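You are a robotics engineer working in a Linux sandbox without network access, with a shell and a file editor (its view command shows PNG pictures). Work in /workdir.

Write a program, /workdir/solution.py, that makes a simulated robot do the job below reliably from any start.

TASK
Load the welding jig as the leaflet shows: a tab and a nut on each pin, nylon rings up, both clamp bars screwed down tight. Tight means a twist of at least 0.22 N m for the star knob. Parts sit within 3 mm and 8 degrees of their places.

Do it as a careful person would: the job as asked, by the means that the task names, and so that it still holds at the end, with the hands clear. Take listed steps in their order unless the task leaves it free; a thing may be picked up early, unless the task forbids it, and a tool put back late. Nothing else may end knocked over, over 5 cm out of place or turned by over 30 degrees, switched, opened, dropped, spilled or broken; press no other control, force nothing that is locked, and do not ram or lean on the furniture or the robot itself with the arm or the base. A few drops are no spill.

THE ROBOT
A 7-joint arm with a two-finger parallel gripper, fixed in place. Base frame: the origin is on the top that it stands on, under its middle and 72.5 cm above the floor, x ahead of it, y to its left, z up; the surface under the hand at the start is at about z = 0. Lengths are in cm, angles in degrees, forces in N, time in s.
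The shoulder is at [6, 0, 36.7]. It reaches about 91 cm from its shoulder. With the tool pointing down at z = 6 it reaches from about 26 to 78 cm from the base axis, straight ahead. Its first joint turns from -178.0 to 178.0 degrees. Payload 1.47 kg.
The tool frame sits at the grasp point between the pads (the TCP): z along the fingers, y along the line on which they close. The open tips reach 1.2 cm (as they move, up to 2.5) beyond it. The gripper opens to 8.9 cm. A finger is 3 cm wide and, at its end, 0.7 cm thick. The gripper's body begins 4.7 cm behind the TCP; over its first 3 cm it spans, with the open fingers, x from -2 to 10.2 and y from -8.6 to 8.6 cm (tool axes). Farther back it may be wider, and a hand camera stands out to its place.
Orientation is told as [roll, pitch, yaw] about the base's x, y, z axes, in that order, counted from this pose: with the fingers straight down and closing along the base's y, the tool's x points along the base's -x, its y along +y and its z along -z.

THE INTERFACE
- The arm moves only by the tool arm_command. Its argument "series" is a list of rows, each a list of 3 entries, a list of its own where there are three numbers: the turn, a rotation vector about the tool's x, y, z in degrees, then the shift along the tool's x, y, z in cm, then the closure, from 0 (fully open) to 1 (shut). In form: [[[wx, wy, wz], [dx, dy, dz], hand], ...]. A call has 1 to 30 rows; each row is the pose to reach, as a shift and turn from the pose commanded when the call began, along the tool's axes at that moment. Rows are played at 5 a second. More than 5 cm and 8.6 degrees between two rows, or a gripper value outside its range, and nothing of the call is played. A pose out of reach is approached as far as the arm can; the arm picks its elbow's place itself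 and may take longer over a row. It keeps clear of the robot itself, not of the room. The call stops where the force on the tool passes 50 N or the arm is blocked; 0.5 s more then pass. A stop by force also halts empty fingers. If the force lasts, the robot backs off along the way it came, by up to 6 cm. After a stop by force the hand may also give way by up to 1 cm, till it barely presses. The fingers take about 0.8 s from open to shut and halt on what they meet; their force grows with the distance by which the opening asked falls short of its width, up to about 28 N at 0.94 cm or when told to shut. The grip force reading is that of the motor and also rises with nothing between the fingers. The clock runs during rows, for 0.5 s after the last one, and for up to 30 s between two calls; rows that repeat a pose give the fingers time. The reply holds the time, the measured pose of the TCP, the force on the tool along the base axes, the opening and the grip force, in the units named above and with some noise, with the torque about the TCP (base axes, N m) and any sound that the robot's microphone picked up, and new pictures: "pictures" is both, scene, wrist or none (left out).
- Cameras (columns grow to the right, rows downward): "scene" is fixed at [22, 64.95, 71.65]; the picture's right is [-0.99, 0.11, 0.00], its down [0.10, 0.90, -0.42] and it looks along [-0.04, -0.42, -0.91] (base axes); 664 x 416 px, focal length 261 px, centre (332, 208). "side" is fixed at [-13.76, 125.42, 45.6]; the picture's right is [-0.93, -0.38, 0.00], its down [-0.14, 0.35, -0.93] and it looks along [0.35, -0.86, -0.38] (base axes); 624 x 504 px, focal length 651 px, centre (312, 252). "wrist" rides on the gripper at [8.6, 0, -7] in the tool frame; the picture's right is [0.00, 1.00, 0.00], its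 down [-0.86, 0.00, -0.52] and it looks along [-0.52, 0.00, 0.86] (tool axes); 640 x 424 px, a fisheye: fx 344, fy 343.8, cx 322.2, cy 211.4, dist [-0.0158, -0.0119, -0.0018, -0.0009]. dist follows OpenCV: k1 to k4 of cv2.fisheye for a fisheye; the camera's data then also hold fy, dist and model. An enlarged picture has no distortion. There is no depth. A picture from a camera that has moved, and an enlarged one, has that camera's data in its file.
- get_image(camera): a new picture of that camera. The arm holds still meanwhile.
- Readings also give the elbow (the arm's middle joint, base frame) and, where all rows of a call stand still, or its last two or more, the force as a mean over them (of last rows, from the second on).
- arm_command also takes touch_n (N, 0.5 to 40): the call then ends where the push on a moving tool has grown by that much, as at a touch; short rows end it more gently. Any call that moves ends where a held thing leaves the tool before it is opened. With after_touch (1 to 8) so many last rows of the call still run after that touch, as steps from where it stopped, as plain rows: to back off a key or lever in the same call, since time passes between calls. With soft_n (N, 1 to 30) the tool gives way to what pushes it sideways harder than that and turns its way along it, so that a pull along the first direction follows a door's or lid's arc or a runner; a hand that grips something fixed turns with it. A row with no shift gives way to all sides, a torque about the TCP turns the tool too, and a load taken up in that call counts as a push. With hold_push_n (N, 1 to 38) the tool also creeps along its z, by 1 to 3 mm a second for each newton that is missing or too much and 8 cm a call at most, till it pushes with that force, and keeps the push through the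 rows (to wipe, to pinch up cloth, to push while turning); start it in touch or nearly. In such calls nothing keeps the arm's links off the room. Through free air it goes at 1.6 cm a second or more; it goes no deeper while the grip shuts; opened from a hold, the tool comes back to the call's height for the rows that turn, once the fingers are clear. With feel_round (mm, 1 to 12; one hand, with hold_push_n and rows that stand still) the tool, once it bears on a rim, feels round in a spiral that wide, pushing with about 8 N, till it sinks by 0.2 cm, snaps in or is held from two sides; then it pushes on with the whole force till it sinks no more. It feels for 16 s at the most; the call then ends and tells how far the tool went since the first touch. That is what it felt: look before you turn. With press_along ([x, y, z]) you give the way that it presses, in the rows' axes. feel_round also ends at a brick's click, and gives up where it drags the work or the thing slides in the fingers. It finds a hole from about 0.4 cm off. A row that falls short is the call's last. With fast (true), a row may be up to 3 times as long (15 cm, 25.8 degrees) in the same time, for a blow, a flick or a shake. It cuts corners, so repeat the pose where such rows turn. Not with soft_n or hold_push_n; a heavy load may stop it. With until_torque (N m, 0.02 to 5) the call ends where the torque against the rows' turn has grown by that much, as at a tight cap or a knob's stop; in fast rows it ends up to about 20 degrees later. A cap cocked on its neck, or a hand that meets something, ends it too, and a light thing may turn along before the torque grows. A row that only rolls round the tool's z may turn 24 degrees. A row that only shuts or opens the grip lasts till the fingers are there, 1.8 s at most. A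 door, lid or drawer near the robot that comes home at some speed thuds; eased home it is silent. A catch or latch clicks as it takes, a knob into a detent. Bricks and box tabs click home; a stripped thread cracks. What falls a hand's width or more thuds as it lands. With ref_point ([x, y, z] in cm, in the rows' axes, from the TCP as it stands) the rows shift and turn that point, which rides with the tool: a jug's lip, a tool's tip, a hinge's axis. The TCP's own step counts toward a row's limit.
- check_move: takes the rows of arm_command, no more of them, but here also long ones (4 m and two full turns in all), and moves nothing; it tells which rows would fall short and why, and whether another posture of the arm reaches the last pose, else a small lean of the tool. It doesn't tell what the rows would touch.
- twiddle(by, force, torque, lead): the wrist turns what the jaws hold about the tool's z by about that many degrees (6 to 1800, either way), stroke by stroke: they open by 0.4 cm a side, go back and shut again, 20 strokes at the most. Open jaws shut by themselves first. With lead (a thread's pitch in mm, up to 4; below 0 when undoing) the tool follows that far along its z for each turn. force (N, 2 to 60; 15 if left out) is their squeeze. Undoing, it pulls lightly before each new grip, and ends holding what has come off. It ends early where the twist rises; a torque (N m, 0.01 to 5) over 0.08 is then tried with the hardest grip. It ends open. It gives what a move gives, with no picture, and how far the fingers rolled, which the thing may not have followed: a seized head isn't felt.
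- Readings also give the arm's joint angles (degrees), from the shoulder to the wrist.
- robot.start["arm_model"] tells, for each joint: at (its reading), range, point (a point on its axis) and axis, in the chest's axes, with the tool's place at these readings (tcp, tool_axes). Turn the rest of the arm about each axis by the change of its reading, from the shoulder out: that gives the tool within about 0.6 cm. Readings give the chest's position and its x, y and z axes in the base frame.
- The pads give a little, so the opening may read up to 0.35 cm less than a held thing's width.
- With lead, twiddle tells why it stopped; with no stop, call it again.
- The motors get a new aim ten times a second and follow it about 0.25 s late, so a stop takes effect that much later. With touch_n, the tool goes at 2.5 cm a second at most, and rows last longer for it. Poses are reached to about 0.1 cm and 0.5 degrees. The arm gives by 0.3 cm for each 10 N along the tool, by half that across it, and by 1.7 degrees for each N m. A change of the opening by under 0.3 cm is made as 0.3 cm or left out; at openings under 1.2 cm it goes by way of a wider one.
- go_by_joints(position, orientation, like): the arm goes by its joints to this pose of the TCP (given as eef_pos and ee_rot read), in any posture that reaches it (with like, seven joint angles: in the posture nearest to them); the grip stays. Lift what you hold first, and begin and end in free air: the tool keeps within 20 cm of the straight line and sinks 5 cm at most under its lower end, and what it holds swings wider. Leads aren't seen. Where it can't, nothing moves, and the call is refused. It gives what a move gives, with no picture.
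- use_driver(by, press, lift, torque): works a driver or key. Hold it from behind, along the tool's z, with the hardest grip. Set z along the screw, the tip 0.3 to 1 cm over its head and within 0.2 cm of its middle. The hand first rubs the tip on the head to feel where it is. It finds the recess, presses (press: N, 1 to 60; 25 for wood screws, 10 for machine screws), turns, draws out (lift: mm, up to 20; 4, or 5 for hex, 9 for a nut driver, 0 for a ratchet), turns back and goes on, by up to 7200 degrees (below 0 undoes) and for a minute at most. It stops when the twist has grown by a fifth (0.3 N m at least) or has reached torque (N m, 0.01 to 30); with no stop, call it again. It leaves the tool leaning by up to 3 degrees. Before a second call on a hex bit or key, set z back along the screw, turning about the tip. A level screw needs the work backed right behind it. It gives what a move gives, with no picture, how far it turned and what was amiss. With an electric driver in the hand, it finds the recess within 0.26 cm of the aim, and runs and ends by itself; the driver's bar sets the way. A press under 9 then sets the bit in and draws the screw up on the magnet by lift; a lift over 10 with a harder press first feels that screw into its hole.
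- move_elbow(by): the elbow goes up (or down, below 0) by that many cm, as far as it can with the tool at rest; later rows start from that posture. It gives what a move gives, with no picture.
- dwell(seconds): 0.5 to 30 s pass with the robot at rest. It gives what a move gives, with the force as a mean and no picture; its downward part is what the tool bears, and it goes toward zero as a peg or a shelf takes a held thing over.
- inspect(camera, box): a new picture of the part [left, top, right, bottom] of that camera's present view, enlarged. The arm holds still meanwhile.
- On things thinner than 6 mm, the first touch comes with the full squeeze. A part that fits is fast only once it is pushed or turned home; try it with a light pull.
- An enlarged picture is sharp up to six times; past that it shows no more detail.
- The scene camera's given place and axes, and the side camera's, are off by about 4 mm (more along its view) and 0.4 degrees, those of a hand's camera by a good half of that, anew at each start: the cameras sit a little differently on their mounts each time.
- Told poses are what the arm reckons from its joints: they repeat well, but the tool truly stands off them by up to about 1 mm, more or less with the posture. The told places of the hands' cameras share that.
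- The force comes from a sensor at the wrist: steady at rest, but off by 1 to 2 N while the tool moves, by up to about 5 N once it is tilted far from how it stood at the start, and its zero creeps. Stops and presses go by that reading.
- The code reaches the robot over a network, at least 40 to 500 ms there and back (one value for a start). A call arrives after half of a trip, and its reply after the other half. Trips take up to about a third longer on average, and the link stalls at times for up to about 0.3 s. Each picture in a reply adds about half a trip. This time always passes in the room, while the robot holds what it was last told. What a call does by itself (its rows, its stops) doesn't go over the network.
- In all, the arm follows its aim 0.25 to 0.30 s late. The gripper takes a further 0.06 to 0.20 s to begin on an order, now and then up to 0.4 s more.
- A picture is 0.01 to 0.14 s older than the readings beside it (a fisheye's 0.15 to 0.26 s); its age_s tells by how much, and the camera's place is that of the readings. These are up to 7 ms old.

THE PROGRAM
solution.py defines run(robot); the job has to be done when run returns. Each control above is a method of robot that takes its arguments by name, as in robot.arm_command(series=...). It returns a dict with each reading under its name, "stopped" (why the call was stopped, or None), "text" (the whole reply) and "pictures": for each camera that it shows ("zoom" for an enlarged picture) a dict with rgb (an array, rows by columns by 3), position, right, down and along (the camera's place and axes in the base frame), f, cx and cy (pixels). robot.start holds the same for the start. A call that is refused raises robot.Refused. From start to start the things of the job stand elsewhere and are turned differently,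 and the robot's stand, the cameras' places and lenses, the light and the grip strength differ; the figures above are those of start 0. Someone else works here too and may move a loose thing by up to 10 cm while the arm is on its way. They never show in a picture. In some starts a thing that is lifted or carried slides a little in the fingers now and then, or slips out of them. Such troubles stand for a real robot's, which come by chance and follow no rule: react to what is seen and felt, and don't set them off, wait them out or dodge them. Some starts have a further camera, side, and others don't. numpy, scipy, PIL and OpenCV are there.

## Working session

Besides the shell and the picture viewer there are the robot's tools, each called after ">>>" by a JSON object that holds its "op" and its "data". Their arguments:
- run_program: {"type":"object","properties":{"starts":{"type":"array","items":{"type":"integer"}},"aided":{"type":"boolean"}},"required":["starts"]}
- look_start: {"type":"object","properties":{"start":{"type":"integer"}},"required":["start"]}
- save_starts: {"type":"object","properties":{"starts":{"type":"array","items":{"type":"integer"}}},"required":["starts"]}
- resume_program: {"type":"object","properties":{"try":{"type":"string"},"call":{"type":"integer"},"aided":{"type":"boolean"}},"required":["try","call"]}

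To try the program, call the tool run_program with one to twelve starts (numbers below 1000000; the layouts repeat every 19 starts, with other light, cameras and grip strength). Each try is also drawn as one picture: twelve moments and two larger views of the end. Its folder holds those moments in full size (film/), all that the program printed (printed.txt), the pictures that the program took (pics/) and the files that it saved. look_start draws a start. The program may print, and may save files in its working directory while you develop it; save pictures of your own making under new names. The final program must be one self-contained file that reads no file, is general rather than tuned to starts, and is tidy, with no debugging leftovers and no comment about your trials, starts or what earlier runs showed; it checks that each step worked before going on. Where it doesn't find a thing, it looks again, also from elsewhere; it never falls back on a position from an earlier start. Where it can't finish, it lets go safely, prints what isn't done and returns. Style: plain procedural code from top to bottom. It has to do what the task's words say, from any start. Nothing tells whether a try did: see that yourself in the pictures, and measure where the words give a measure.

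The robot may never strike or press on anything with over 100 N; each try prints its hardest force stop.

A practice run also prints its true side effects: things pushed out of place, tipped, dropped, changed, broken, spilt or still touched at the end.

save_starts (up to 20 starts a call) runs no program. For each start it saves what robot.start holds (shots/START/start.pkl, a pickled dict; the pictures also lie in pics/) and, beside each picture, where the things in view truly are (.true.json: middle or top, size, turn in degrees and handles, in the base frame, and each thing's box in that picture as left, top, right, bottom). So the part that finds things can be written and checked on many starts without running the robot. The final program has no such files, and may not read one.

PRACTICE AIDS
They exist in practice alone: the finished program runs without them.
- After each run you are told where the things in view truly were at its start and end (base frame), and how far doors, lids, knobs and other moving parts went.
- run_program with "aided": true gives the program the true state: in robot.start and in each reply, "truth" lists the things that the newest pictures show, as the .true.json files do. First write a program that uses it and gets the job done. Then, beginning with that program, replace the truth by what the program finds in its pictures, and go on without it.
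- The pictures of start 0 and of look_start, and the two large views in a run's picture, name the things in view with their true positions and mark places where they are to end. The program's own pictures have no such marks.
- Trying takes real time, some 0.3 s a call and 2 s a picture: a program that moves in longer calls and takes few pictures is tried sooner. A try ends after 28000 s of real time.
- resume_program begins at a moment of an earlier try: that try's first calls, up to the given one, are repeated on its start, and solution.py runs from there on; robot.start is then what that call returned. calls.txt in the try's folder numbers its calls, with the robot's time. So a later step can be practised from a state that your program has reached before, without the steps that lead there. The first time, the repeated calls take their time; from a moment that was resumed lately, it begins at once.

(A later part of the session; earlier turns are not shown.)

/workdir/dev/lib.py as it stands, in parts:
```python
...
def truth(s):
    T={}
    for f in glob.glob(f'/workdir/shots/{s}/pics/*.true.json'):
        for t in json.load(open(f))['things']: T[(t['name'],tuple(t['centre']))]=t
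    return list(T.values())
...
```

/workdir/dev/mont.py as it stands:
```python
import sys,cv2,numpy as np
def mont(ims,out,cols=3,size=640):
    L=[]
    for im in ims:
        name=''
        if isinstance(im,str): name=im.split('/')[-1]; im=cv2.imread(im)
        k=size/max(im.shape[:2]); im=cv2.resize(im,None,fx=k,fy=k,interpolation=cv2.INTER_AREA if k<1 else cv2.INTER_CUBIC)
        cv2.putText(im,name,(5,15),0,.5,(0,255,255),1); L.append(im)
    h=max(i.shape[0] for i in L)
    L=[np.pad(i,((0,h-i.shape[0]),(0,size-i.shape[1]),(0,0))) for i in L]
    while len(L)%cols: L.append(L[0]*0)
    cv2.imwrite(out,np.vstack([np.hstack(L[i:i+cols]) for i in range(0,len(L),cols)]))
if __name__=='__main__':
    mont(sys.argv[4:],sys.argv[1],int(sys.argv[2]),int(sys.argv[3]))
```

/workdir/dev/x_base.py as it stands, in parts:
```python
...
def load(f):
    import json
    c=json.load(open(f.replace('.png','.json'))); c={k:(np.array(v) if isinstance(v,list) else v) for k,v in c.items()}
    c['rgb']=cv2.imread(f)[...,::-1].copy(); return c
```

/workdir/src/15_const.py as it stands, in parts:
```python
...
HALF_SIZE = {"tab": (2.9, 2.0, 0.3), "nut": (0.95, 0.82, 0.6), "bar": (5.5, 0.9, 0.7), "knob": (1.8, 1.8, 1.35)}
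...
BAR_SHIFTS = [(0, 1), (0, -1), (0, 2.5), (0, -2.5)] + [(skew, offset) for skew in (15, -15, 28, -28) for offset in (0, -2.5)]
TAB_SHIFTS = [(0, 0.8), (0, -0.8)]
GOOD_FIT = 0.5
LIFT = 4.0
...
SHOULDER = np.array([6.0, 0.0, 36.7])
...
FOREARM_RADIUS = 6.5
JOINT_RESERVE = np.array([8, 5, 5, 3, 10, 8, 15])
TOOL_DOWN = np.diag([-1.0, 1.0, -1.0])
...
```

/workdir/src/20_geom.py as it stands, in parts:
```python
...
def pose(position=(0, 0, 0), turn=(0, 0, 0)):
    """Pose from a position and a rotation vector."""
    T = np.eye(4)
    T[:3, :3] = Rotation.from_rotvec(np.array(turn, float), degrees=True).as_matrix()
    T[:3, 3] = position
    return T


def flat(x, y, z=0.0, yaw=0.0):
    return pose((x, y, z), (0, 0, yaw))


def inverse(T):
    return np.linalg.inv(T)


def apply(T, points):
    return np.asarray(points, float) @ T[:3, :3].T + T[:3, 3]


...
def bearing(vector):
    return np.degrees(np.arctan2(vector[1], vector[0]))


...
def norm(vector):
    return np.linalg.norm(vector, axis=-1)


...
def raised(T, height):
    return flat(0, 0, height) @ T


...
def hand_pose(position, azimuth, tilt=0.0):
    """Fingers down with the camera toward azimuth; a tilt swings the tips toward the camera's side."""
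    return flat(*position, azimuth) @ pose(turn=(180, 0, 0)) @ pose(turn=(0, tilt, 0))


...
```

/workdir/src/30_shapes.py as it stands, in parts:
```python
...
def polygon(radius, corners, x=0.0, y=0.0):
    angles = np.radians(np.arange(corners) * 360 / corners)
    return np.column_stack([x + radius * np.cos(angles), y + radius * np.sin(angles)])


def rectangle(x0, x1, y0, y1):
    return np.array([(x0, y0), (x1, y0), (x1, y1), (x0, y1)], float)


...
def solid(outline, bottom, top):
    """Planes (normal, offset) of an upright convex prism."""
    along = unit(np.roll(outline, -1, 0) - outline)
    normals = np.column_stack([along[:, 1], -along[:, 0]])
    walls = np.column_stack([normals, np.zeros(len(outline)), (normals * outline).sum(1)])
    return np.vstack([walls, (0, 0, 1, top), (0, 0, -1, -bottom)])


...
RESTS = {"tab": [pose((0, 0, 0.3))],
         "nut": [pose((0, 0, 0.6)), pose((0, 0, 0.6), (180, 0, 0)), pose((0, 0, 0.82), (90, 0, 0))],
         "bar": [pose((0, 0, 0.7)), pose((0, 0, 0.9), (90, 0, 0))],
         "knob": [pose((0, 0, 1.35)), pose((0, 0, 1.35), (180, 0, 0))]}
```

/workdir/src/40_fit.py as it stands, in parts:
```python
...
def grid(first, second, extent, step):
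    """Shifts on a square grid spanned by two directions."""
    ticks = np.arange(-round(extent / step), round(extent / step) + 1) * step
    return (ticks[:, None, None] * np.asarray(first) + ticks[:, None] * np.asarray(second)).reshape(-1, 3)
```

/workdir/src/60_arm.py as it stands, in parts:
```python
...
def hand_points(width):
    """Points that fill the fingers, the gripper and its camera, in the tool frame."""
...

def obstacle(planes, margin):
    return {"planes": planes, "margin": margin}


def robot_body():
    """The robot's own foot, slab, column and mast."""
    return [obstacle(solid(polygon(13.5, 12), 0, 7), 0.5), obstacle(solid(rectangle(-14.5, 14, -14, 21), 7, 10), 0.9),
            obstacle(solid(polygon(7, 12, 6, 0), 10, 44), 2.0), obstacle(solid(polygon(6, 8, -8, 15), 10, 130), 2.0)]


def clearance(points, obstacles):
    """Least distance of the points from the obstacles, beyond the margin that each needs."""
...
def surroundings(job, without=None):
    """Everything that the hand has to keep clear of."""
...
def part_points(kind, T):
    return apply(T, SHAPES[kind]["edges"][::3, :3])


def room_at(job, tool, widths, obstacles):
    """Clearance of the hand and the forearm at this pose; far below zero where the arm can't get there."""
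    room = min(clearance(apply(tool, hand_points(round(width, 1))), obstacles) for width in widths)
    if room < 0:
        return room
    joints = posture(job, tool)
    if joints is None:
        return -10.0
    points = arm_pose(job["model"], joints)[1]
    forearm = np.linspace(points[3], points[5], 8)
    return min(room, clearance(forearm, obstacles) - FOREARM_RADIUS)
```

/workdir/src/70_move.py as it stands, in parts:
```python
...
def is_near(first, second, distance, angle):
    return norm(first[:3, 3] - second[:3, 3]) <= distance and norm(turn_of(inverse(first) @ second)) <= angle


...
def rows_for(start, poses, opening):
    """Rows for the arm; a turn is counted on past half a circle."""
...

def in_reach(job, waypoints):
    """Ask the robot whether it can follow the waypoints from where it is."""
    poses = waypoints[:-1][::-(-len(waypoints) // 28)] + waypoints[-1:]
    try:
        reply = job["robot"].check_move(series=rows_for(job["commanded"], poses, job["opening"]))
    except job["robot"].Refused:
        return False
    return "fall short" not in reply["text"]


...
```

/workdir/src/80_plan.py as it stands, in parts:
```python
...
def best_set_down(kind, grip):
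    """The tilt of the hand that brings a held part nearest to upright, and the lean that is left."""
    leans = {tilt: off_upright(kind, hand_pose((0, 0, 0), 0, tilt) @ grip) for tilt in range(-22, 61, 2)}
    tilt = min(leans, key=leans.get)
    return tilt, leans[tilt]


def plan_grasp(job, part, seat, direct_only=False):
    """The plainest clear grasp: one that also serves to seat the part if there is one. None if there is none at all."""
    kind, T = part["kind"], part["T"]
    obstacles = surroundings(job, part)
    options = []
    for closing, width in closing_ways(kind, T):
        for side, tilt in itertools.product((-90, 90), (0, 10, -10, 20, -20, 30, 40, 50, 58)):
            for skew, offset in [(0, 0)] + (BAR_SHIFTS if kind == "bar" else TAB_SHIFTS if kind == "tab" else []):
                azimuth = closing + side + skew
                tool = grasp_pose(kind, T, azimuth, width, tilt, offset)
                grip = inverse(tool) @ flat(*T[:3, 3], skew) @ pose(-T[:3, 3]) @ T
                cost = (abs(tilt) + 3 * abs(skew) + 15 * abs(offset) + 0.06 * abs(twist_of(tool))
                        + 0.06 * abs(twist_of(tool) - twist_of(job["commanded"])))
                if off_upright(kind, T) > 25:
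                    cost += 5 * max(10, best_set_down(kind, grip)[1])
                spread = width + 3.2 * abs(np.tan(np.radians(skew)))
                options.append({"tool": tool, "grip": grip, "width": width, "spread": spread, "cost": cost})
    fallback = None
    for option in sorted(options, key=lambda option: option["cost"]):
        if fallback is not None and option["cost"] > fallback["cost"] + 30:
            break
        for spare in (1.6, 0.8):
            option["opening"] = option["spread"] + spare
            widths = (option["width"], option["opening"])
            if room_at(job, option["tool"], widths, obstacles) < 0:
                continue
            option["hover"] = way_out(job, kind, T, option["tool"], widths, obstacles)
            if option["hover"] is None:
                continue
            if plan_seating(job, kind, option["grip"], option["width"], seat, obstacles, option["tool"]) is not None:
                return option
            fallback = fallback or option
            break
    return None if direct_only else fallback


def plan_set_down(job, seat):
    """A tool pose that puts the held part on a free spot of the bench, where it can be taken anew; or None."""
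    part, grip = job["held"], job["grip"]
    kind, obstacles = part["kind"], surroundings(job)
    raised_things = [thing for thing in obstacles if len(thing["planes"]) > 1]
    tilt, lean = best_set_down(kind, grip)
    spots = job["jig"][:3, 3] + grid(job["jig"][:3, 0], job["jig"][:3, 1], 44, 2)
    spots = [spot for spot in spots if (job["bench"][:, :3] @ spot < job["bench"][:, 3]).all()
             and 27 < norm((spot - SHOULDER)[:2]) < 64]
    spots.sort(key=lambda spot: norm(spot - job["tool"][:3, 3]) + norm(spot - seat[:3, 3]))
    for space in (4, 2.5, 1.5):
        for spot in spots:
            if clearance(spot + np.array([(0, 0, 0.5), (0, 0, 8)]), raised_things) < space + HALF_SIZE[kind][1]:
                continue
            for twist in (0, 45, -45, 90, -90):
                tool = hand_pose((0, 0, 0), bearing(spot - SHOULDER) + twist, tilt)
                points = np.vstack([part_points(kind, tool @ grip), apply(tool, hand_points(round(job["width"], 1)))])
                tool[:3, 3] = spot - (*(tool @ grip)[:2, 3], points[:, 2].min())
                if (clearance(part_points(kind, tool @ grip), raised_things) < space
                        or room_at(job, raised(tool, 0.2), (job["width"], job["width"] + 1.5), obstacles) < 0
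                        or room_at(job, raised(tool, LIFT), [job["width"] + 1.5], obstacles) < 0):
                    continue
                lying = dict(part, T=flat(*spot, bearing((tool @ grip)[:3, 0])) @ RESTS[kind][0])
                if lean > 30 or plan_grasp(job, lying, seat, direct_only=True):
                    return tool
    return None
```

```bash
cd /workdir && cat dev/lib.py dev/hook.py tmp/x_survey.py tmp/t8.py tmp/t9.py; ls runs tmp | head -80
```

```text
import glob,json,pickle,os,time
for _f in sorted(glob.glob('/workdir/src/*.py')): exec(compile(open(_f).read(),_f,'exec'))
import sys; sys.path.insert(0,'/workdir/dev')
from mont import mont
np.set_printoptions(precision=2,suppress=True,linewidth=160)
def loadv(f):
    c=json.load(open(f.replace('.png','.json'))); c['rgb']=cv2.imread(f)[...,::-1].copy(); return make_view(c)
def draw(view,shape,T,im=None,col=(0,255,0),k=1,gamma=0.7):
    if im is None:
        im=(255*(view['rgb'][...,::-1]/255.)**gamma).astype(np.uint8).copy()
        if k!=1: im=cv2.resize(im,None,fx=k,fy=k,interpolation=cv2.INTER_CUBIC)
    e=seen_edges(view,shape,T)
    for p in project(view,apply(T,e[:,:3])): cv2.circle(im,tuple(int(x) for x in np.round(((p+.5)*k-.5)*16)),14,col,-1,cv2.LINE_AA,4)
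    return im
def tool_of(view):
    c=np.eye(4); c[:3,:3]=Rotation.from_matrix(np.array([[0,1,0],[-.8565,0,-.5162],[-.5162,0,.8565]]).T).as_matrix(); c[:3,3]=(8.57,0,-7.04)
    return view['told']@inverse(c)
def truth(s):
    T={}
    for f in glob.glob(f'/workdir/shots/{s}/pics/*.true.json'):
        for t in json.load(open(f))['things']: T[(t['name'],tuple(t['centre']))]=t
    return list(T.values())
def loadp(f):
    v=pickle.load(open(f,'rb')); v['rgb']=cv2.imdecode(v.pop('png'),1)[...,::-1].copy(); return v
def survey_views(run):
    J,e=pickle.load(open(f'runs/{run}/cal.pkl','rb')); L=[]
    for i in range(2,8):
        v=loadp(f'runs/{run}/v{i:03d}.pkl')
        if v['dist'] is not None: L.append(v)
    return J,e,L
RUNS={0:'009_start0',5:'009_start5',**{s:f'010_start{s}' for s in (1,3,7,9,11,14,17,18)}}


# ---- development hooks
import pickle as _pk, time as _tm
np.set_printoptions(precision=2, suppress=True, linewidth=200)
_D = {'n': 0, 'depth': 0}
def log(*a):
    with open('log.txt', 'a') as f: print('  ' * _D['depth'] + ' '.join(str(x) for x in a), file=f)
def _p(T):
    return '[%.2f %.2f %.2f | az %.1f lean %.1f]' % (*T[:3, 3], bearing(T[:3, 0]), min(lean_of(T), 180 - lean_of(T)) if T[2,2]<-0.3 else lean_of(T))
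def _s(x):
    if isinstance(x, np.ndarray) and x.shape == (4, 4): return _p(x)
    if isinstance(x, dict):
        if 'robot' in x: return ''
        if 'rgb' in x: return 'view%s' % x.get('id', '')
        if 'kind' in x and 'T' in x: return '<%s %s>' % (x['kind'], _p(x['T']))
        if 'edges' in x: return 'shape'
        return '{' + ', '.join('%s: %s' % (k, _s(v)) for k, v in x.items()) + '}'
    if isinstance(x, (list, tuple)): return '(' + ', '.join(_s(y) for y in x[:5]) + (' ..%d' % len(x) if len(x) > 5 else '') + ')'
    if isinstance(x, (float, np.floating)): return '%.2f' % x
    if isinstance(x, np.ndarray) and x.size > 12: return 'array%s' % (x.shape,)
    return str(x)
def _trace(name, enter=False):
    f = globals().get(name)
    if f is None: return
    def g(*a, **k):
        args = ' '.join(_s(x) for x in a if _s(x)) + ''.join(' %s=%s' % (n, _s(v)) for n, v in k.items())
        t = _tm.process_time()
        if enter:
            log('>', name, args); _D['depth'] += 1
        try: r = f(*a, **k)
        finally:
            if enter: _D['depth'] -= 1
        t = _tm.process_time() - t
        log('<' if enter else '-', name, '' if enter else args, '=>', _s(r), '(%.1fs)' % t if t > 1 else '')
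        return r
    globals()[name] = g
_take = take_reading
def take_reading(job, reply, planned=None):
    r = _take(job, reply, planned); _D['job'] = job
    log('.', 't%.0f' % reply['clock'], _p(job['tool']), 'w%.2f' % reply['width'], 'F', reply['ft_force'], 'M', reply['torque'], 'J', [int(j) for j in reply['joint angles']], reply.get('stopped') or '',
        *[l for l in reply.get('text','').split('\n') if l.startswith(('sound', 'heard', 'micro'))])
    return r
_photo = photograph
def photograph(job, *a, **k):
    v = _photo(job, *a, **k); _D['n'] += 1; v['id'] = _D['n']
    _pk.dump({k: x for k, x in v.items() if k != 'rgb'} | {'png': cv2.imencode('.jpg', v['rgb'][..., ::-1], [cv2.IMWRITE_JPEG_QUALITY, 97])[1], 'tool': job['tool'], 'width': job['width'], 'jig': job['jig']}, open('v%03d.pkl' % v['id'], 'wb'))
    log('* view%d' % v['id'], 'f%.0f' % v['f'][0])
    return v

class _Spy:
    def __init__(self, robot): self.r = robot
    def __getattr__(self, n):
        f = getattr(self.r, n)
        if n != 'check_move': return f
        def g(**k):
            try: r = f(**k)
            except self.r.Refused as e:
                log('! check refused', str(e)[:200]); raise
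            if 'fall short' in r['text']: log('! check', len(k['series']), r['text'][:260].replace('\n', ' '))
            return r
        return g
for n in ('find_jig','calibrate','look_at','straighten_arm'): _trace(n,True)
for n in ('fit_rough_jig','spot_jig','fit'): _trace(n)
def run(robot):
    robot=_Spy(robot)
    job = {"robot": robot, "model": read_arm_model(robot.start), "opening": FULL_OPENING, "fixed": robot_body(), "jig": None, "parts": [], "held": None, "grip": None, "mount error": np.eye(4)}
    take_reading(job, robot.start)
    job["lens"] = make_view(robot.start["pictures"]["wrist"])
    job["mount"] = inverse(job["tool"]) @ job["lens"]["T"]
    if not find_jig(job): print('no jig'); return
    for x,y in [(0,-2),(0,16),(-30,10),(-30,-8),(30,-10),(30,12)]:
        if look_at(job, apply(job['jig'],(x,y,0)), 40, SAFE_HEIGHT): photograph(job)
    job['fixed']=job['fixed']+[obstacle(moved_solid(job['jig'],solid(rectangle(-40,40,13,50),0,28)),0.5)]
    ok=calibrate(job)
    e=job['mount error']; print(ok,_p(job['jig']),e[:3,3],turn_of(e))
    _pk.dump((job['jig'],e),open('cal.pkl','wb'))
exec(open('dev/lib.py').read())
JJ=pickle.load(open('tmp/jigs.pkl','rb'))
class R: pass
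def mkjob(s):
    r=R(); r.start=pickle.load(open(f'shots/{s}/start.pkl','rb')); job=start_job(r); J=JJ[s]; job['jig']=J=flat(*J[:2,3],0,bearing(J[:3,0]))
    lf=None
    for t in truth(s):
        k=t['name'].split()[-1]
        if k in NEEDED: job['parts'].append({'kind':k,'T':flat(*t['centre'][:2],{'knob':1.35}.get(k,t['centre'][2]),t['yaw']),'seated':False})
        if k=='leaflet': lf=flat(*t['centre'][:2],0,t['yaw'])@pose((0,-9.65,0))
    if lf is None: lf=J@flat(0,18.5)
    job['fixed'].append(obstacle(moved_solid(lf,LEAFLET['solids'][0]),.9))
    job['fixed']+=[obstacle(moved_solid(J,solid(rectangle(a,b,26.5,42),0,10)),.9) for a,b in ((31,53),(-58,-30))]
    for p in job['parts']:
        if p['kind']=='tab':
            T=p['T']
            for x, y, top in ((5.0, 4.1, BOARD_TOP), (2.3, 1.3, RISER_TOP)):
                job["fixed"].append(obstacle(moved_solid(raised(T, -T[2, 3]), solid(rectangle(-x, x, -y, y), 0, top)), 0.05))
    standing = [part["T"][:3, 3] for part in job["parts"]] + [apply(lf, (x, 0, 0)) for x in (-21, 21)]
    job["bench"] = solid(hull_of(standing + [apply(J, (x, -14, 0)) for x in (-17, 17)]), -1, 9)
    return job
if __name__=='__main__':
  for s in (map(int,sys.argv[1:]) if sys.argv[1:] else range(19)):
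    job=mkjob(s); out=[]; t0=time.time()
    for kind in ("tab", "nut", "bar", "knob"):
        for x, y in [(x, 0) for x in PINS] if kind in ("tab", "nut") else [(x, STUD_Y) for x in STUDS]:
            seat = job["jig"] @ flat(x, y, SEAT_HEIGHT[kind], 90 if kind == "tab" else 0)
            L=sorted([p for p in job['parts'] if p['kind']==kind and not p['seated']],key=lambda p:norm(p['T'][:3,3]-seat[:3,3]))
            if not L: out.append(kind+':unknown'); continue
            for p in L:
                pl=plan_grasp(job,p,seat)
                if pl: break
            if pl is None: out.append('%s:NONE%s'%(kind,p['T'][:2,3])); p['T']=seat; p['seated']=True; continue
            d=plan_seating(job,kind,pl['grip'],pl['width'],seat,surroundings(job,p),pl['tool'])
            tilt=np.degrees(np.arcsin(pl['tool'][2,0])); o='%s%d'%(kind[0],round(tilt))
            if pl['spread']>pl['width']+.01: o+='skew'
            if pl['opening']-pl['spread']<1: o+='n'
            job['commanded']=job['tool']=pl['hover']
            if d is None:
                job.update(held=p,grip=pl['grip'],width=pl['width']); sd=plan_set_down(job,seat); job['held']=None
                o+='S%s'%(np.round(apply(inverse(job['jig']),sd[:3,3])[:2]) if sd is not None else 'NONE')
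                d=seat
            out.append(o); (len(sys.argv)==2) and print(o,'%.1f'%(time.time()-t0),flush=True); p['T']=d; p['seated']=True
    print(s,*out,'%.0fs'%(time.time()-t0),flush=True)
src=open('tmp/t8.py').read().split("if __name__")[0]; exec(src)
s=int(sys.argv[1]); job=mkjob(s); xy=np.array([float(sys.argv[2]),float(sys.argv[3])])
p=min(job['parts'],key=lambda p:norm(p['T'][:2,3]-xy)); kind=p['kind']; ob=surroundings(job,p)
print(job['model']['range'].tolist())
for closing,width in closing_ways(kind,p['T'])[:3]:
  for side in (-90,90):
    row=[]
    for tilt in (-20,-10,0,10,20,30,40,50,58):
        tool=grasp_pose(kind,p['T'],closing+side,width,tilt,0)
        r=min(clearance(apply(tool,hand_points(round(w,1))),ob) for w in (width,width+.8))
        j=posture(job,tool); f=None
        if j is not None:
            pts=arm_pose(job['model'],j)[1]; f=clearance(np.linspace(pts[3],pts[5],8),ob)-FOREARM_RADIUS
        row.append('%5.1f/%s%s'%(r,'----' if f is None else '%4.1f'%f,'*' if r>=0 and f is not None and f>=0 and way_out(job,kind,p['T'],tool,(width,width+.8),ob) is not None else ' '))
    print('%5d'%twist_of(grasp_pose(kind,p['T'],closing+side,width,0,0)),*row)
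runs:
002_start1
003_start0
004_start0
005_start0
006_start18
007_start0
008_start0
009_start0
009_start5
010_start1
010_start11
010_start14
010_start17
010_start18
010_start3
010_start7
010_start9

tmp:
a.png
b.png
jigs.pkl
m.png
sheet_scene0.png
sheet_scene1.png
sheet_side0.png
sheet_side1.png
sheet_wrist0.png
sheet_wrist1.png
t.py
t1.py
t2.py
t3.py
t4.py
t5.py
t6.py
t7.py
t8.py
t9.py
x_survey.py
```

View /workdir/start0/pics/000_scene.png

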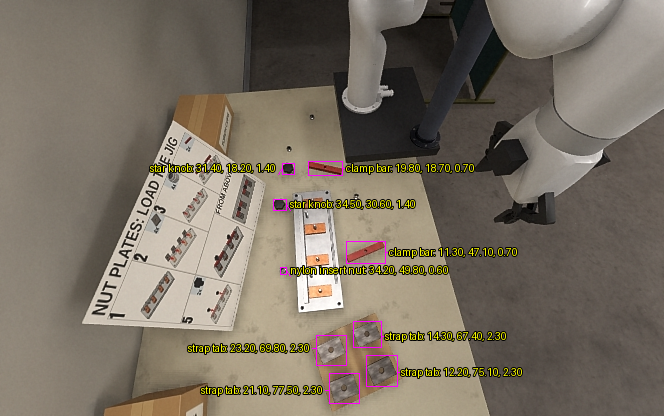

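View /workdir/start0/pics/000_side.png

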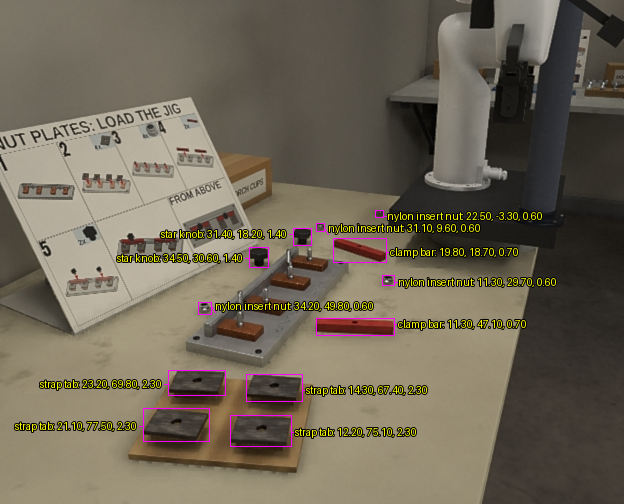

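```bash
cd /workdir && grep -h "! check" runs/*/log.txt | cut -c1-330 | awk '{k=$0; gsub(/[0-9.-]+/,"",k); if(!(k in s)){s[k]=1; print}}' | head -20; grep -il "fall short" runs/*/printed.txt; grep -h -i -A2 "fall short" runs/006_start18/printed.txt | cut -c1-500 | head -30
```

```text
    ! check 26 would fall short: row 22 (row 22: joint 3 at its end (1 is at the shoulder); short by 0.2 cm and 6.0 degrees; another posture of the arm reaches the last pose)
runs/006_start18/printed.txt
CHK [16, -7, 2.6] {'stopped': None, 'text': "would fall short: row 1 (row 1: the arm would meet the robot's body; short by 2.6 cm and 2.0 degrees; no clear posture reaches the last pose from here; it does with the tool turned by [-5.0, 30.0, 0.0] degrees about the base axes)", 'would fall short': "row 1 (row 1: the arm would meet the robot's body; short by 2.6 cm and 2.0 degrees; no clear posture reaches the last pose from here; it does with the tool turned by [-5.0, 30.0, 0.0] degrees about the
CHK [16, -7, 2.6] {'stopped': None, 'text': "would fall short: row 1 (row 1: the arm would meet the robot's body; short by 0.4 cm and 1.0 degrees; no clear posture reaches the last pose from here; it does with the tool turned by [-12.0, 8.0, 5.0] degrees about the base axes)", 'would fall short': "row 1 (row 1: the arm would meet the robot's body; short by 0.4 cm and 1.0 degrees; no clear posture reaches the last pose from here; it does with the tool turned by [-12.0, 8.0, 5.0] degrees about the
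CHK [16, -7, 2.6] {'stopped': None, 'text': 'every row is in reach', 'every row is in reach': '', 'truth': [{'name': 'strap tab', 'centre': [63.5, 52.7, 2.3], 'size': [5.8, 4.0, 0.6], 'yaw': -59.0, 'tilt': 0, 'foot_top_z': [2.0, 2.6]}, {'name': 'nylon insert nut', 'centre': [30.6, 18.0, 0.6], 'size': [1.9, 1.6, 1.2], 'yaw': 57.0, 'tilt': 0, 'foot_top_z': [0.0, 1.2]}, {'name': 'strap tab', 'centre': [68.0, 44.7, 2.3], 'size': [5.8, 4.0, 0.6], 'yaw': -64.0, 'tilt': 0, 'foot_top_z': [2.0, 2.6]}, {'
CHK [16, -7, 2.6] {'stopped': None, 'text': "would fall short: row 1 (row 1: the arm would meet the robot's body; short by 1.3 cm and 11.0 degrees; no clear posture reaches the last pose from here; it does with the tool turned by [-9.0, 9.0, 9.0] degrees about the base axes)", 'would fall short': "row 1 (row 1: the arm would meet the robot's body; short by 1.3 cm and 11.0 degrees; no clear posture reaches the last pose from here; it does with the tool turned by [-9.0, 9.0, 9.0] degrees about the
CHK [20, -1, 3] {'stopped': None, 'text': 'every row is in reach', 'every row is in reach': '', 'truth': [{'name': 'strap tab', 'centre': [63.5, 52.7, 2.3], 'size': [5.8, 4.0, 0.6], 'yaw': -59.0, 'tilt': 0, 'foot_top_z': [2.0, 2.6]}, {'name': 'nylon insert nut', 'centre': [30.6, 18.0, 0.6], 'size': [1.9, 1.6, 1.2], 'yaw': 57.0, 'tilt': 0, 'foot_top_z': [0.0, 1.2]}, {'name': 'strap tab', 'centre': [68.0, 44.7, 2.3], 'size': [5.8, 4.0, 0.6], 'yaw': -64.0, 'tilt': 0, 'foot_top_z': [2.0, 2.6]}, {'na
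CHK [20, -1, 3] {'stopped': None, 'text': 'every row is in reach', 'every row is in reach': '', 'truth': [{'name': 'strap tab', 'centre': [63.5, 52.7, 2.3], 'size': [5.8, 4.0, 0.6], 'yaw': -59.0, 'tilt': 0, 'foot_top_z': [2.0, 2.6]}, {'name': 'nylon insert nut', 'centre': [30.6, 18.0, 0.6], 'size': [1.9, 1.6, 1.2], 'yaw': 57.0, 'tilt': 0, 'foot_top_z': [0.0, 1.2]}, {'name': 'strap tab', 'centre': [68.0, 44.7, 2.3], 'size': [5.8, 4.0, 0.6], 'yaw': -64.0, 'tilt': 0, 'foot_top_z': [2.0, 2.6]}, {'na
--
CHK [85, -1, 3] {'stopped': None, 'text': 'would fall short: row 1 (row 1: the arm is stretched; short by 7.2 cm and 3.0 degrees; no clear posture reaches the last pose from here)', 'would fall short': 'row 1 (row 1: the arm is stretched; short by 7.2 cm and 3.0 degrees; no clear posture reaches the last pose from here)', 'truth': [{'name': 'strap tab', 'centre': [63.5, 52.7, 2.3], 'size': [5.8, 4.0, 0.6], 'yaw': -59.0, 'tilt': 0, 'foot_top_z': [2.0, 2.6]}, {'name': 'nylon insert nut', 'centre':
clock: 20.0
eef_pos: [30.01, -7.03, 14.98]
```

```bash
cd /workdir && python3 - <<'E'
import re
def sub(f,a,b,n=1):
    s=open(f).read(); assert s.count(a)>=1,(f,a); open(f,'w').write(s.replace(a,b) if n==0 else s.replace(a,b,n))
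sub('src/15_const.py','JOINT_RESERVE = np.array([8, 5, 5, 3, 10, 8, 15])','JOINT_RESERVE = np.array([6, 3, 5, 0.5, 8, 5, 12])')
sub('src/15_const.py','TAB_SHIFTS =','TILTS = (0, 10, -10, 20, -20, 30, -28, -35, 40, 50, 58)\nTAB_SHIFTS =')
sub('src/60_arm.py','''def obstacle(planes, margin):
    return {"planes": planes, "margin": margin}
''','''def obstacle(planes, margin, own=False):
    return {"planes": planes, "margin": margin, "own": own}
''')
sub('src/60_arm.py','''    return [obstacle(solid(polygon(13.5, 12), 0, 7), 0.5), obstacle(solid(rectangle(-14.5, 14, -14, 21), 7, 10), 0.9),
            obstacle(solid(polygon(7, 12, 6, 0), 10, 44), 2.0), obstacle(solid(polygon(6, 8, -8, 15), 10, 130), 2.0)]
''','''    pieces = [(polygon(12, 12), 0, 7, 0.4), (rectangle(-14.5, 14, -14, 21), 7, 10, 0.5),
              (polygon(7, 12, 6, 0), 10, 44, 1.0), (polygon(6, 8, -8, 15), 10, 130, 2.0)]
    return [obstacle(solid(outline, bottom, top), margin, own=True) for outline, bottom, top, margin in pieces]
''')
sub('src/60_arm.py','''    return min(room, clearance(forearm, obstacles) - FOREARM_RADIUS)''','''    return min(room, clearance(forearm, [thing for thing in obstacles if not thing["own"]]) - FOREARM_RADIUS)''')
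sub('src/70_move.py','''def in_reach(job, waypoints):
    """Ask the robot whether it can follow the waypoints from where it is."""
    poses = waypoints[:-1][::-(-len(waypoints) // 28)] + waypoints[-1:]
    try:
        reply = job["robot"].check_move(series=rows_for(job["commanded"], poses, job["opening"]))
    except job["robot"].Refused:
        return False
    return "fall short" not in reply["text"]
''','''def opinion(job, waypoints):
    """What the robot says about following the waypoints from where it is."""
    poses = waypoints[:-1][::-(-len(waypoints) // 28)] + waypoints[-1:]
    try:
        return job["robot"].check_move(series=rows_for(job["commanded"], poses, job["opening"]))["text"]
    except job["robot"].Refused:
        return "would fall short"


def in_reach(job, waypoints):
    return "fall short" not in opinion(job, waypoints)


def attainable(job, tool):
    """Close to its own body, only the robot can tell whether any posture reaches a pose."""
    return norm((tool[:3, 3] - SHOULDER)[:2]) > 32 or "no clear posture" not in opinion(job, [tool])
''')
sub('src/80_plan.py','(0, 10, -10, 20, -20, 30, 40, 50, 58)','TILTS')
sub('src/80_plan.py','''            break
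        for spare in (1.6, 0.8):''','''            break
        if any(is_near(option["tool"], tool, 0.7, 7) for tool in part.get("failed", [])):
            continue
        for spare in (1.6, 0.8):''')
sub('src/80_plan.py','''            if option["hover"] is None:
                continue
''','''            if option["hover"] is None:
                continue
            if not (attainable(job, option["tool"]) and attainable(job, option["hover"])):
                break
''')
s=open('src/80_plan.py').read()
i=s.index('def plan_set_down')
s=s[:i]+'''def free_places(job, seat):
    """Tool poses that stand the held part on free spots of the bench, the roomy and near ones first."""
    kind, grip, obstacles = job["held"]["kind"], job["grip"], surroundings(job)
    things = [thing for thing in obstacles if len(thing["planes"]) > 1]
    tilt = best_set_down(kind, grip)[0]
    spots = [spot for spot in job["jig"][:3, 3] + grid(job["jig"][:3, 0], job["jig"][:3, 1], 45, 2.5)
             if (job["bench"][:, :3] @ spot < job["bench"][:, 3]).all() and 27 < norm((spot - SHOULDER)[:2]) < 64]
    space = [clearance(spot + np.array([(0, 0, 0.5), (0, 0, 8)]), things) - HALF_SIZE[kind][1] for spot in spots]
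    cost = [norm(spot - job["tool"][:3, 3]) + norm(spot - seat[:3, 3]) - 12 * min(room, 6) for spot, room in zip(spots, space)]
    for spot in [spots[i] for i in np.argsort(cost) if space[i] > 1.5]:
        for twist in (0, 45, -45, 90, -90):
            tool = hand_pose((0, 0, 0), bearing(spot - SHOULDER) + twist, tilt)
            points = np.vstack([part_points(kind, tool @ grip), apply(tool, hand_points(round(job["width"], 1)))])
            tool[:3, 3] = spot - (*(tool @ grip)[:2, 3], points[:, 2].min())
            if (clearance(part_points(kind, tool @ grip), things) >= 1.5
                    and room_at(job, raised(tool, 0.2), (job["width"], job["width"] + 1.5), obstacles) >= 0
                    and room_at(job, raised(tool, LIFT), [job["width"] + 1.5], obstacles) >= 0):
                yield tool


def plan_set_down(job, seat):
    """A tool pose that puts the held part on the bench, if possible where it can be taken to its seat; or None."""
    part, grip = job["held"], job["grip"]
    places = list(itertools.islice(free_places(job, seat), 12))
    for tool in places if seat is not None and best_set_down(part["kind"], grip)[1] < 30 else []:
        T = tool @ grip
        lying = {"kind": part["kind"], "T": flat(*T[:2, 3], 0, bearing(T[:3, 0])) @ RESTS[part["kind"]][0]}
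        if plan_grasp(job, lying, seat, direct_only=True):
            return tool
    return places[0] if places else None


'''
s=s.replace('places if seat is not None and best','places if best')
open('src/80_plan.py','w').write(s)
sub('tmp/t8.py','class R: pass','''class R:
    class Refused(Exception): pass
    def check_move(self,series): return {'text':'ok'}''')
E
timeout 500 python3 tmp/t8.py
```

```text
0 t0 t0 t-35 t20S[  5. -13.] n0 n0 n0 n-10 b0 b0 k0 k0 3s
1 t0 t0 t20S[ -2. -13.] t20S[ -2. -13.] n0 n0 n0 n0 b-20 b0 k0 k-10 3s
2 t0 t0 t0 t0 n0 n-10 n0 n0 b0 b0 k-20 k0 1s
3 t0 t0 t0 t20 n0 n-10 n0 nut:NONE[49.3 10.5] b0 bar:NONE[17.6 -5.4] k0 k0 2s
4 t0 t0 t0 t0 n0 n0n n0 n-35 b0 b0 k0 k0 1s
5 t0 t0 t-20 t0 n0 n0 n0 n0 b0 b-35skew k0 k0 3s
6 t0 t0 t0 t-20 n0 n0 n0 n0 b0 b0 k0n k0 1s
7 t0 t0 t0 t0 n0 n0 n0 n0 b0 b0 k0 k0 1s
8 t-10 t0 t0 t0 n-10 n0 n0 n0 b0 b0 k0 k0 1s
9 t0 t0 t0 t-20 n0 n0n n0 n0 b0 b-20 k0 k0 1s
10 t0 t0 t-10 t-10 n0 n0 n-10 n-10 b0 b-10 k0 k-10 2s
11 t0 t10 t20 tab:NONE[ 74.5 -38.3] n0 n0 n0 n0 b0 b0 k-10 k-28 2s
12 t0 t0 t20 t30S[ -5. -13.] n0 n0 n0 n-10 b0 b-35skewn k0 k0 3s
13 t0 t0 t0 t30 n0 n0 n0 n0 b0 b-20 k0 k0 1s
14 t-20 t0 t-10 t0 n0 n0 n0 n30 b0 b0 k0 k0 1s
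15 t0 t20 t0 t20S[-15. -15.] n0 n0 n0 n0 b0 b0 k0 k-20 2s
16 t0 t20 t20S[-10.  12.] t30S[ 13. -15.] n0 n0 n0 n0 b0 b0 k0 k-10 4s
17 t0 t0 t0 t20 n0 n0 n-10 n0 b0 b0 k0 k0n 1s
18 t0 t0 t20S[-15. -13.] t20S[-17. -13.] n0 n0 n0 nut:NONE[15.7 -6.6] b0 b0 k10 k-20 3s
```

```bash
cd /workdir && sed -i 's/for tilt in (-20,-10,0/for tilt in (-35,-28,-20,-10,0/; s/f=clearance(np.linspace(pts\[3\],pts\[5\],8),ob)/f=clearance(np.linspace(pts[3],pts[5],8),[o for o in ob if not o["own"]])/' tmp/t9.py && for a in "3 49.3 10.5" "3 17.6 -5.4" "11 74.5 -38.3" "18 15.7 -6.6"; do echo $a; timeout 100 python3 tmp/t9.py $a | tail -n +2; done; python3 - <<'E'
exec(open('/workdir/dev/lib.py').read())
JJ=pickle.load(open('/workdir/tmp/jigs.pkl','rb'))
for s in (3,11,18):
    print(s,JJ[s][:2,3],bearing(JJ[s][:3,0]))
    for t in truth(s): print('   ',t['name'],t['centre'],t['yaw'],np.round(apply(inverse(JJ[s]),t['centre'])[:2],1))
E
```

```text
3 49.3 10.5
   33  -0.3/13.9   -0.3/14.4   -0.3/16.2   -0.4/15.9   -0.4/14.8   -0.4/14.4   -0.4/15.2   -0.4/15.3   -0.4/----   -0.4/----   -0.6/---- 
 -146  -0.4/14.9   -0.4/15.5   -0.4/15.2   -0.4/14.4   -0.4/14.8   -0.4/15.9   -0.3/16.2   -0.3/----   -0.4/----   -0.4/----   -0.6/---- 
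   93  -0.3/14.6   -0.2/15.3   -0.2/15.6   -0.5/15.3   -0.6/14.8   -0.7/15.4   -0.7/15.7   -0.4/12.3   -0.3/ 8.1   -3.4/ 3.7   -5.4/ 0.2 
  -86  -1.0/10.3   -0.4/13.0   -0.7/15.7   -0.7/15.4   -0.6/14.8   -0.5/15.3   -0.2/15.6   -0.2/15.1   -0.4/13.8   -0.6/11.7   -0.5/ 9.4 
  153  -0.5/15.0   -0.2/15.5   -0.2/15.2   -0.6/14.3   -0.7/14.8   -0.7/16.0   -0.7/----   -0.4/----   -0.3/----   -2.9/----   -5.6/---- 
  -26  -0.7/ 8.9   -0.4/11.7   -0.7/14.5   -0.7/16.0   -0.7/14.8   -0.6/14.3   -0.2/15.2   -0.2/15.4   -0.5/----   -0.6/----   -0.6/---- 
3 17.6 -5.4
  -82  -2.0/16.5   -2.0/17.0   -2.0/16.5   -1.8/16.1   -1.5/----   -1.8/----   -2.0/----   -2.0/----   -1.8/----   -1.4/----   -1.0/---- 
   97  -2.0/15.3   -2.0/16.1   -2.0/16.5   -1.8/16.2   -1.5/----   -1.8/----   -2.0/----   -2.0/----   -1.8/----   -1.8/----   -1.8/---- 
11 74.5 -38.3
  -65  -5.4/----   -5.8/----   -4.1/----   -2.2/----   -0.5/----    0.6/----    0.6/----    0.6/----    0.6/----    0.6/----    0.6/---- 
  114   0.6/----    0.6/----    0.6/----    0.6/----    0.6/----    0.3/----   -0.8/----   -2.3/----   -3.2/----   -4.1/----   -5.8/---- 
 -155  -0.5/ 8.7   -0.5/ 7.3   -0.6/ 7.8   -0.6/----   -0.7/----   -0.8/----   -0.8/----   -0.9/----   -1.0/----   -1.1/----   -1.1/---- 
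   24  -1.0/----   -0.9/----   -0.8/----   -0.8/----   -0.7/----   -0.6/----   -0.6/ 7.8   -0.5/ 7.7   -0.4/ 9.4   -0.3/ 9.0   -0.3/ 7.7 
18 15.7 -6.6
   69  -1.2/15.1   -1.7/16.7   -1.7/17.0   -1.9/17.6   -2.3/----   -2.2/----   -2.4/----   -2.3/----   -2.4/----   -3.2/----   -3.2/---- 
 -110  -2.3/17.9   -2.4/18.7   -2.4/19.1   -2.2/16.8   -2.3/----   -1.9/----   -1.7/----   -1.7/----   -0.7/----    0.1/----    0.1/---- 
  129  -4.2/15.6   -4.2/16.5   -4.1/17.0   -4.2/16.9   -2.7/----   -1.8/----   -1.7/----   -1.9/----   -1.5/----   -1.8/----   -1.5/---- 
  -50  -1.8/15.5   -1.8/17.5   -1.7/17.1   -1.8/16.5   -2.7/----   -4.2/----   -4.1/----   -4.3/----   -4.1/----   -3.9/----   -3.1/---- 
 -170  -6.3/----   -7.3/----   -5.8/----   -4.8/----   -4.6/----   -4.5/----   -3.6/----   -2.0/----    0.1/----    0.1/----    0.1/---- 
    9  -0.2/14.7   -1.0/16.9   -1.7/18.5   -1.4/----   -1.9/----   -4.8/----   -5.8/----   -6.9/----   -7.1/----   -7.6/----   -5.9/12.6 
3 [41.79 13.62] -134.80465247842227
    strap tab [65.7, 43.7, 2.3] -75.0 [-38.2  -4.2]
    nylon insert nut [49.3, 10.5, 0.6] 47.0 [-3.1  7.5]
    strap tab [67.8, 34.7, 2.3] -80.0 [-33.3   3.6]
    nylon insert nut [39.2, 24.7, 0.6] 1.0 [-6.  -9.6]
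    strap tab [57.9, 41.8, 2.3] -78.0 [-31.3  -8.4]
    nylon insert nut [22.4, 4.5, 0.6] -21.0 [20.1 -7.3]
    strap tab [60.0, 32.9, 2.3] -74.0 [-26.5  -0.7]
    nylon insert nut [37.8, -10.2, 0.6] -134.0 [19.7 14. ]
    clamp bar [17.6, -5.4, 0.7] -107.0 [30.5 -3.8]
    clamp bar [28.5, -8.7, 0.7] -132.0 [25.2  6.3]
    star knob [24.5, -24.3, 1.4] 111.0 [39.1 14.5]
    star knob [31.6, -15.0, 1.4] 75.0 [27.5 12.9]
    parts board [62.8, 38.3, 1.0] -167.0 [-32.3  -2.5]
11 [ 39.64 -19.56] 179.9721962588077
    strap tab [74.9, -29.2, 2.3] -90.0 [-35.3   9.6]
    nylon insert nut [1.1, -26.4, 0.6] 94.0 [38.5  6.9]
    strap tab [74.5, -38.3, 2.3] -95.0 [-34.9  18.7]
    nylon insert nut [17.2, -17.0, 0.6] -99.0 [22.4 -2.5]
    strap tab [66.9, -28.9, 2.3] -93.0 [-27.3   9.3]
    nylon insert nut [37.7, -5.0, 0.6] 152.0 [  2.  -14.6]
    strap tab [66.5, -38.1, 2.3] -89.0 [-26.9  18.5]
    nylon insert nut [4.6, -24.0, 0.6] 179.0 [35.   4.5]
    clamp bar [27.7, -28.2, 0.7] -12.0 [11.9  8.6]
    clamp bar [6.4, -34.6, 0.7] 105.0 [33.2 15.1]
    star knob [-9.1, -14.8, 1.4] -180.0 [48.7 -4.7]
    star knob [11.6, -17.4, 1.4] 49.0 [28.  -2.1]
    leaflet [38.8, -46.4, 13.3] 172.0 [ 0.8 26.8]
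18 [45.12 18.01] -134.9707240313499
    strap tab [63.5, 52.7, 2.3] -59.0 [-37.5 -11.5]
    nylon insert nut [30.6, 18.0, 0.6] 57.0 [ 10.3 -10.3]
    strap tab [68.0, 44.7, 2.3] -64.0 [-35.1  -2.7]
    nylon insert nut [27.1, 2.5, 0.6] 79.0 [23.7 -1.8]
    strap tab [56.5, 48.8, 2.3] -62.0 [-29.8 -13.7]
    nylon insert nut [37.2, -2.5, 0.6] 169.0 [20.1  8.9]
    strap tab [61.0, 40.8, 2.3] -58.0 [-27.3  -4.9]
    nylon insert nut [15.7, -6.6, 0.6] 35.0 [38.2 -3.4]
    clamp bar [28.4, -7.4, 0.7] -111.0 [29.8  6.1]
    clamp bar [28.1, -22.7, 0.7] 75.0 [40.8 16.7]
    star knob [19.7, -1.1, 1.4] 89.0 [31.5 -4.5]
    star knob [42.5, -15.6, 1.4] -13.0 [25.6 21.9]
```

>>> {"op": "look_start", "data": {"start": 3}}

```text
clock: 0.0
eef_pos: [36.31, 37.68, 28.28]
ee_rot: [0.0, 0.0, 0.1]
ft_force: [0.0, 0.0, 0.0]
torque: [0.0, 0.0, 0.0]
width: 8.89
gripper_force: 0.0
joint angles: [45.2, 5.3, 6.1, 118.2, -0.7, 56.6, -128.4]
elbow: [11.21, 6.0, 65.4]
chest position: [0.01, -0.01, 36.71]
chest axes: [[1.0, 0.0002, 0.0], [-0.0002, 1.0, 0.0], [0.0, 0.0, 1.0]]
pictures: runs/011_start3/pics/000_scene.png, runs/011_start3/pics/000_wrist.png, runs/011_start3/pics/000_side.png
```

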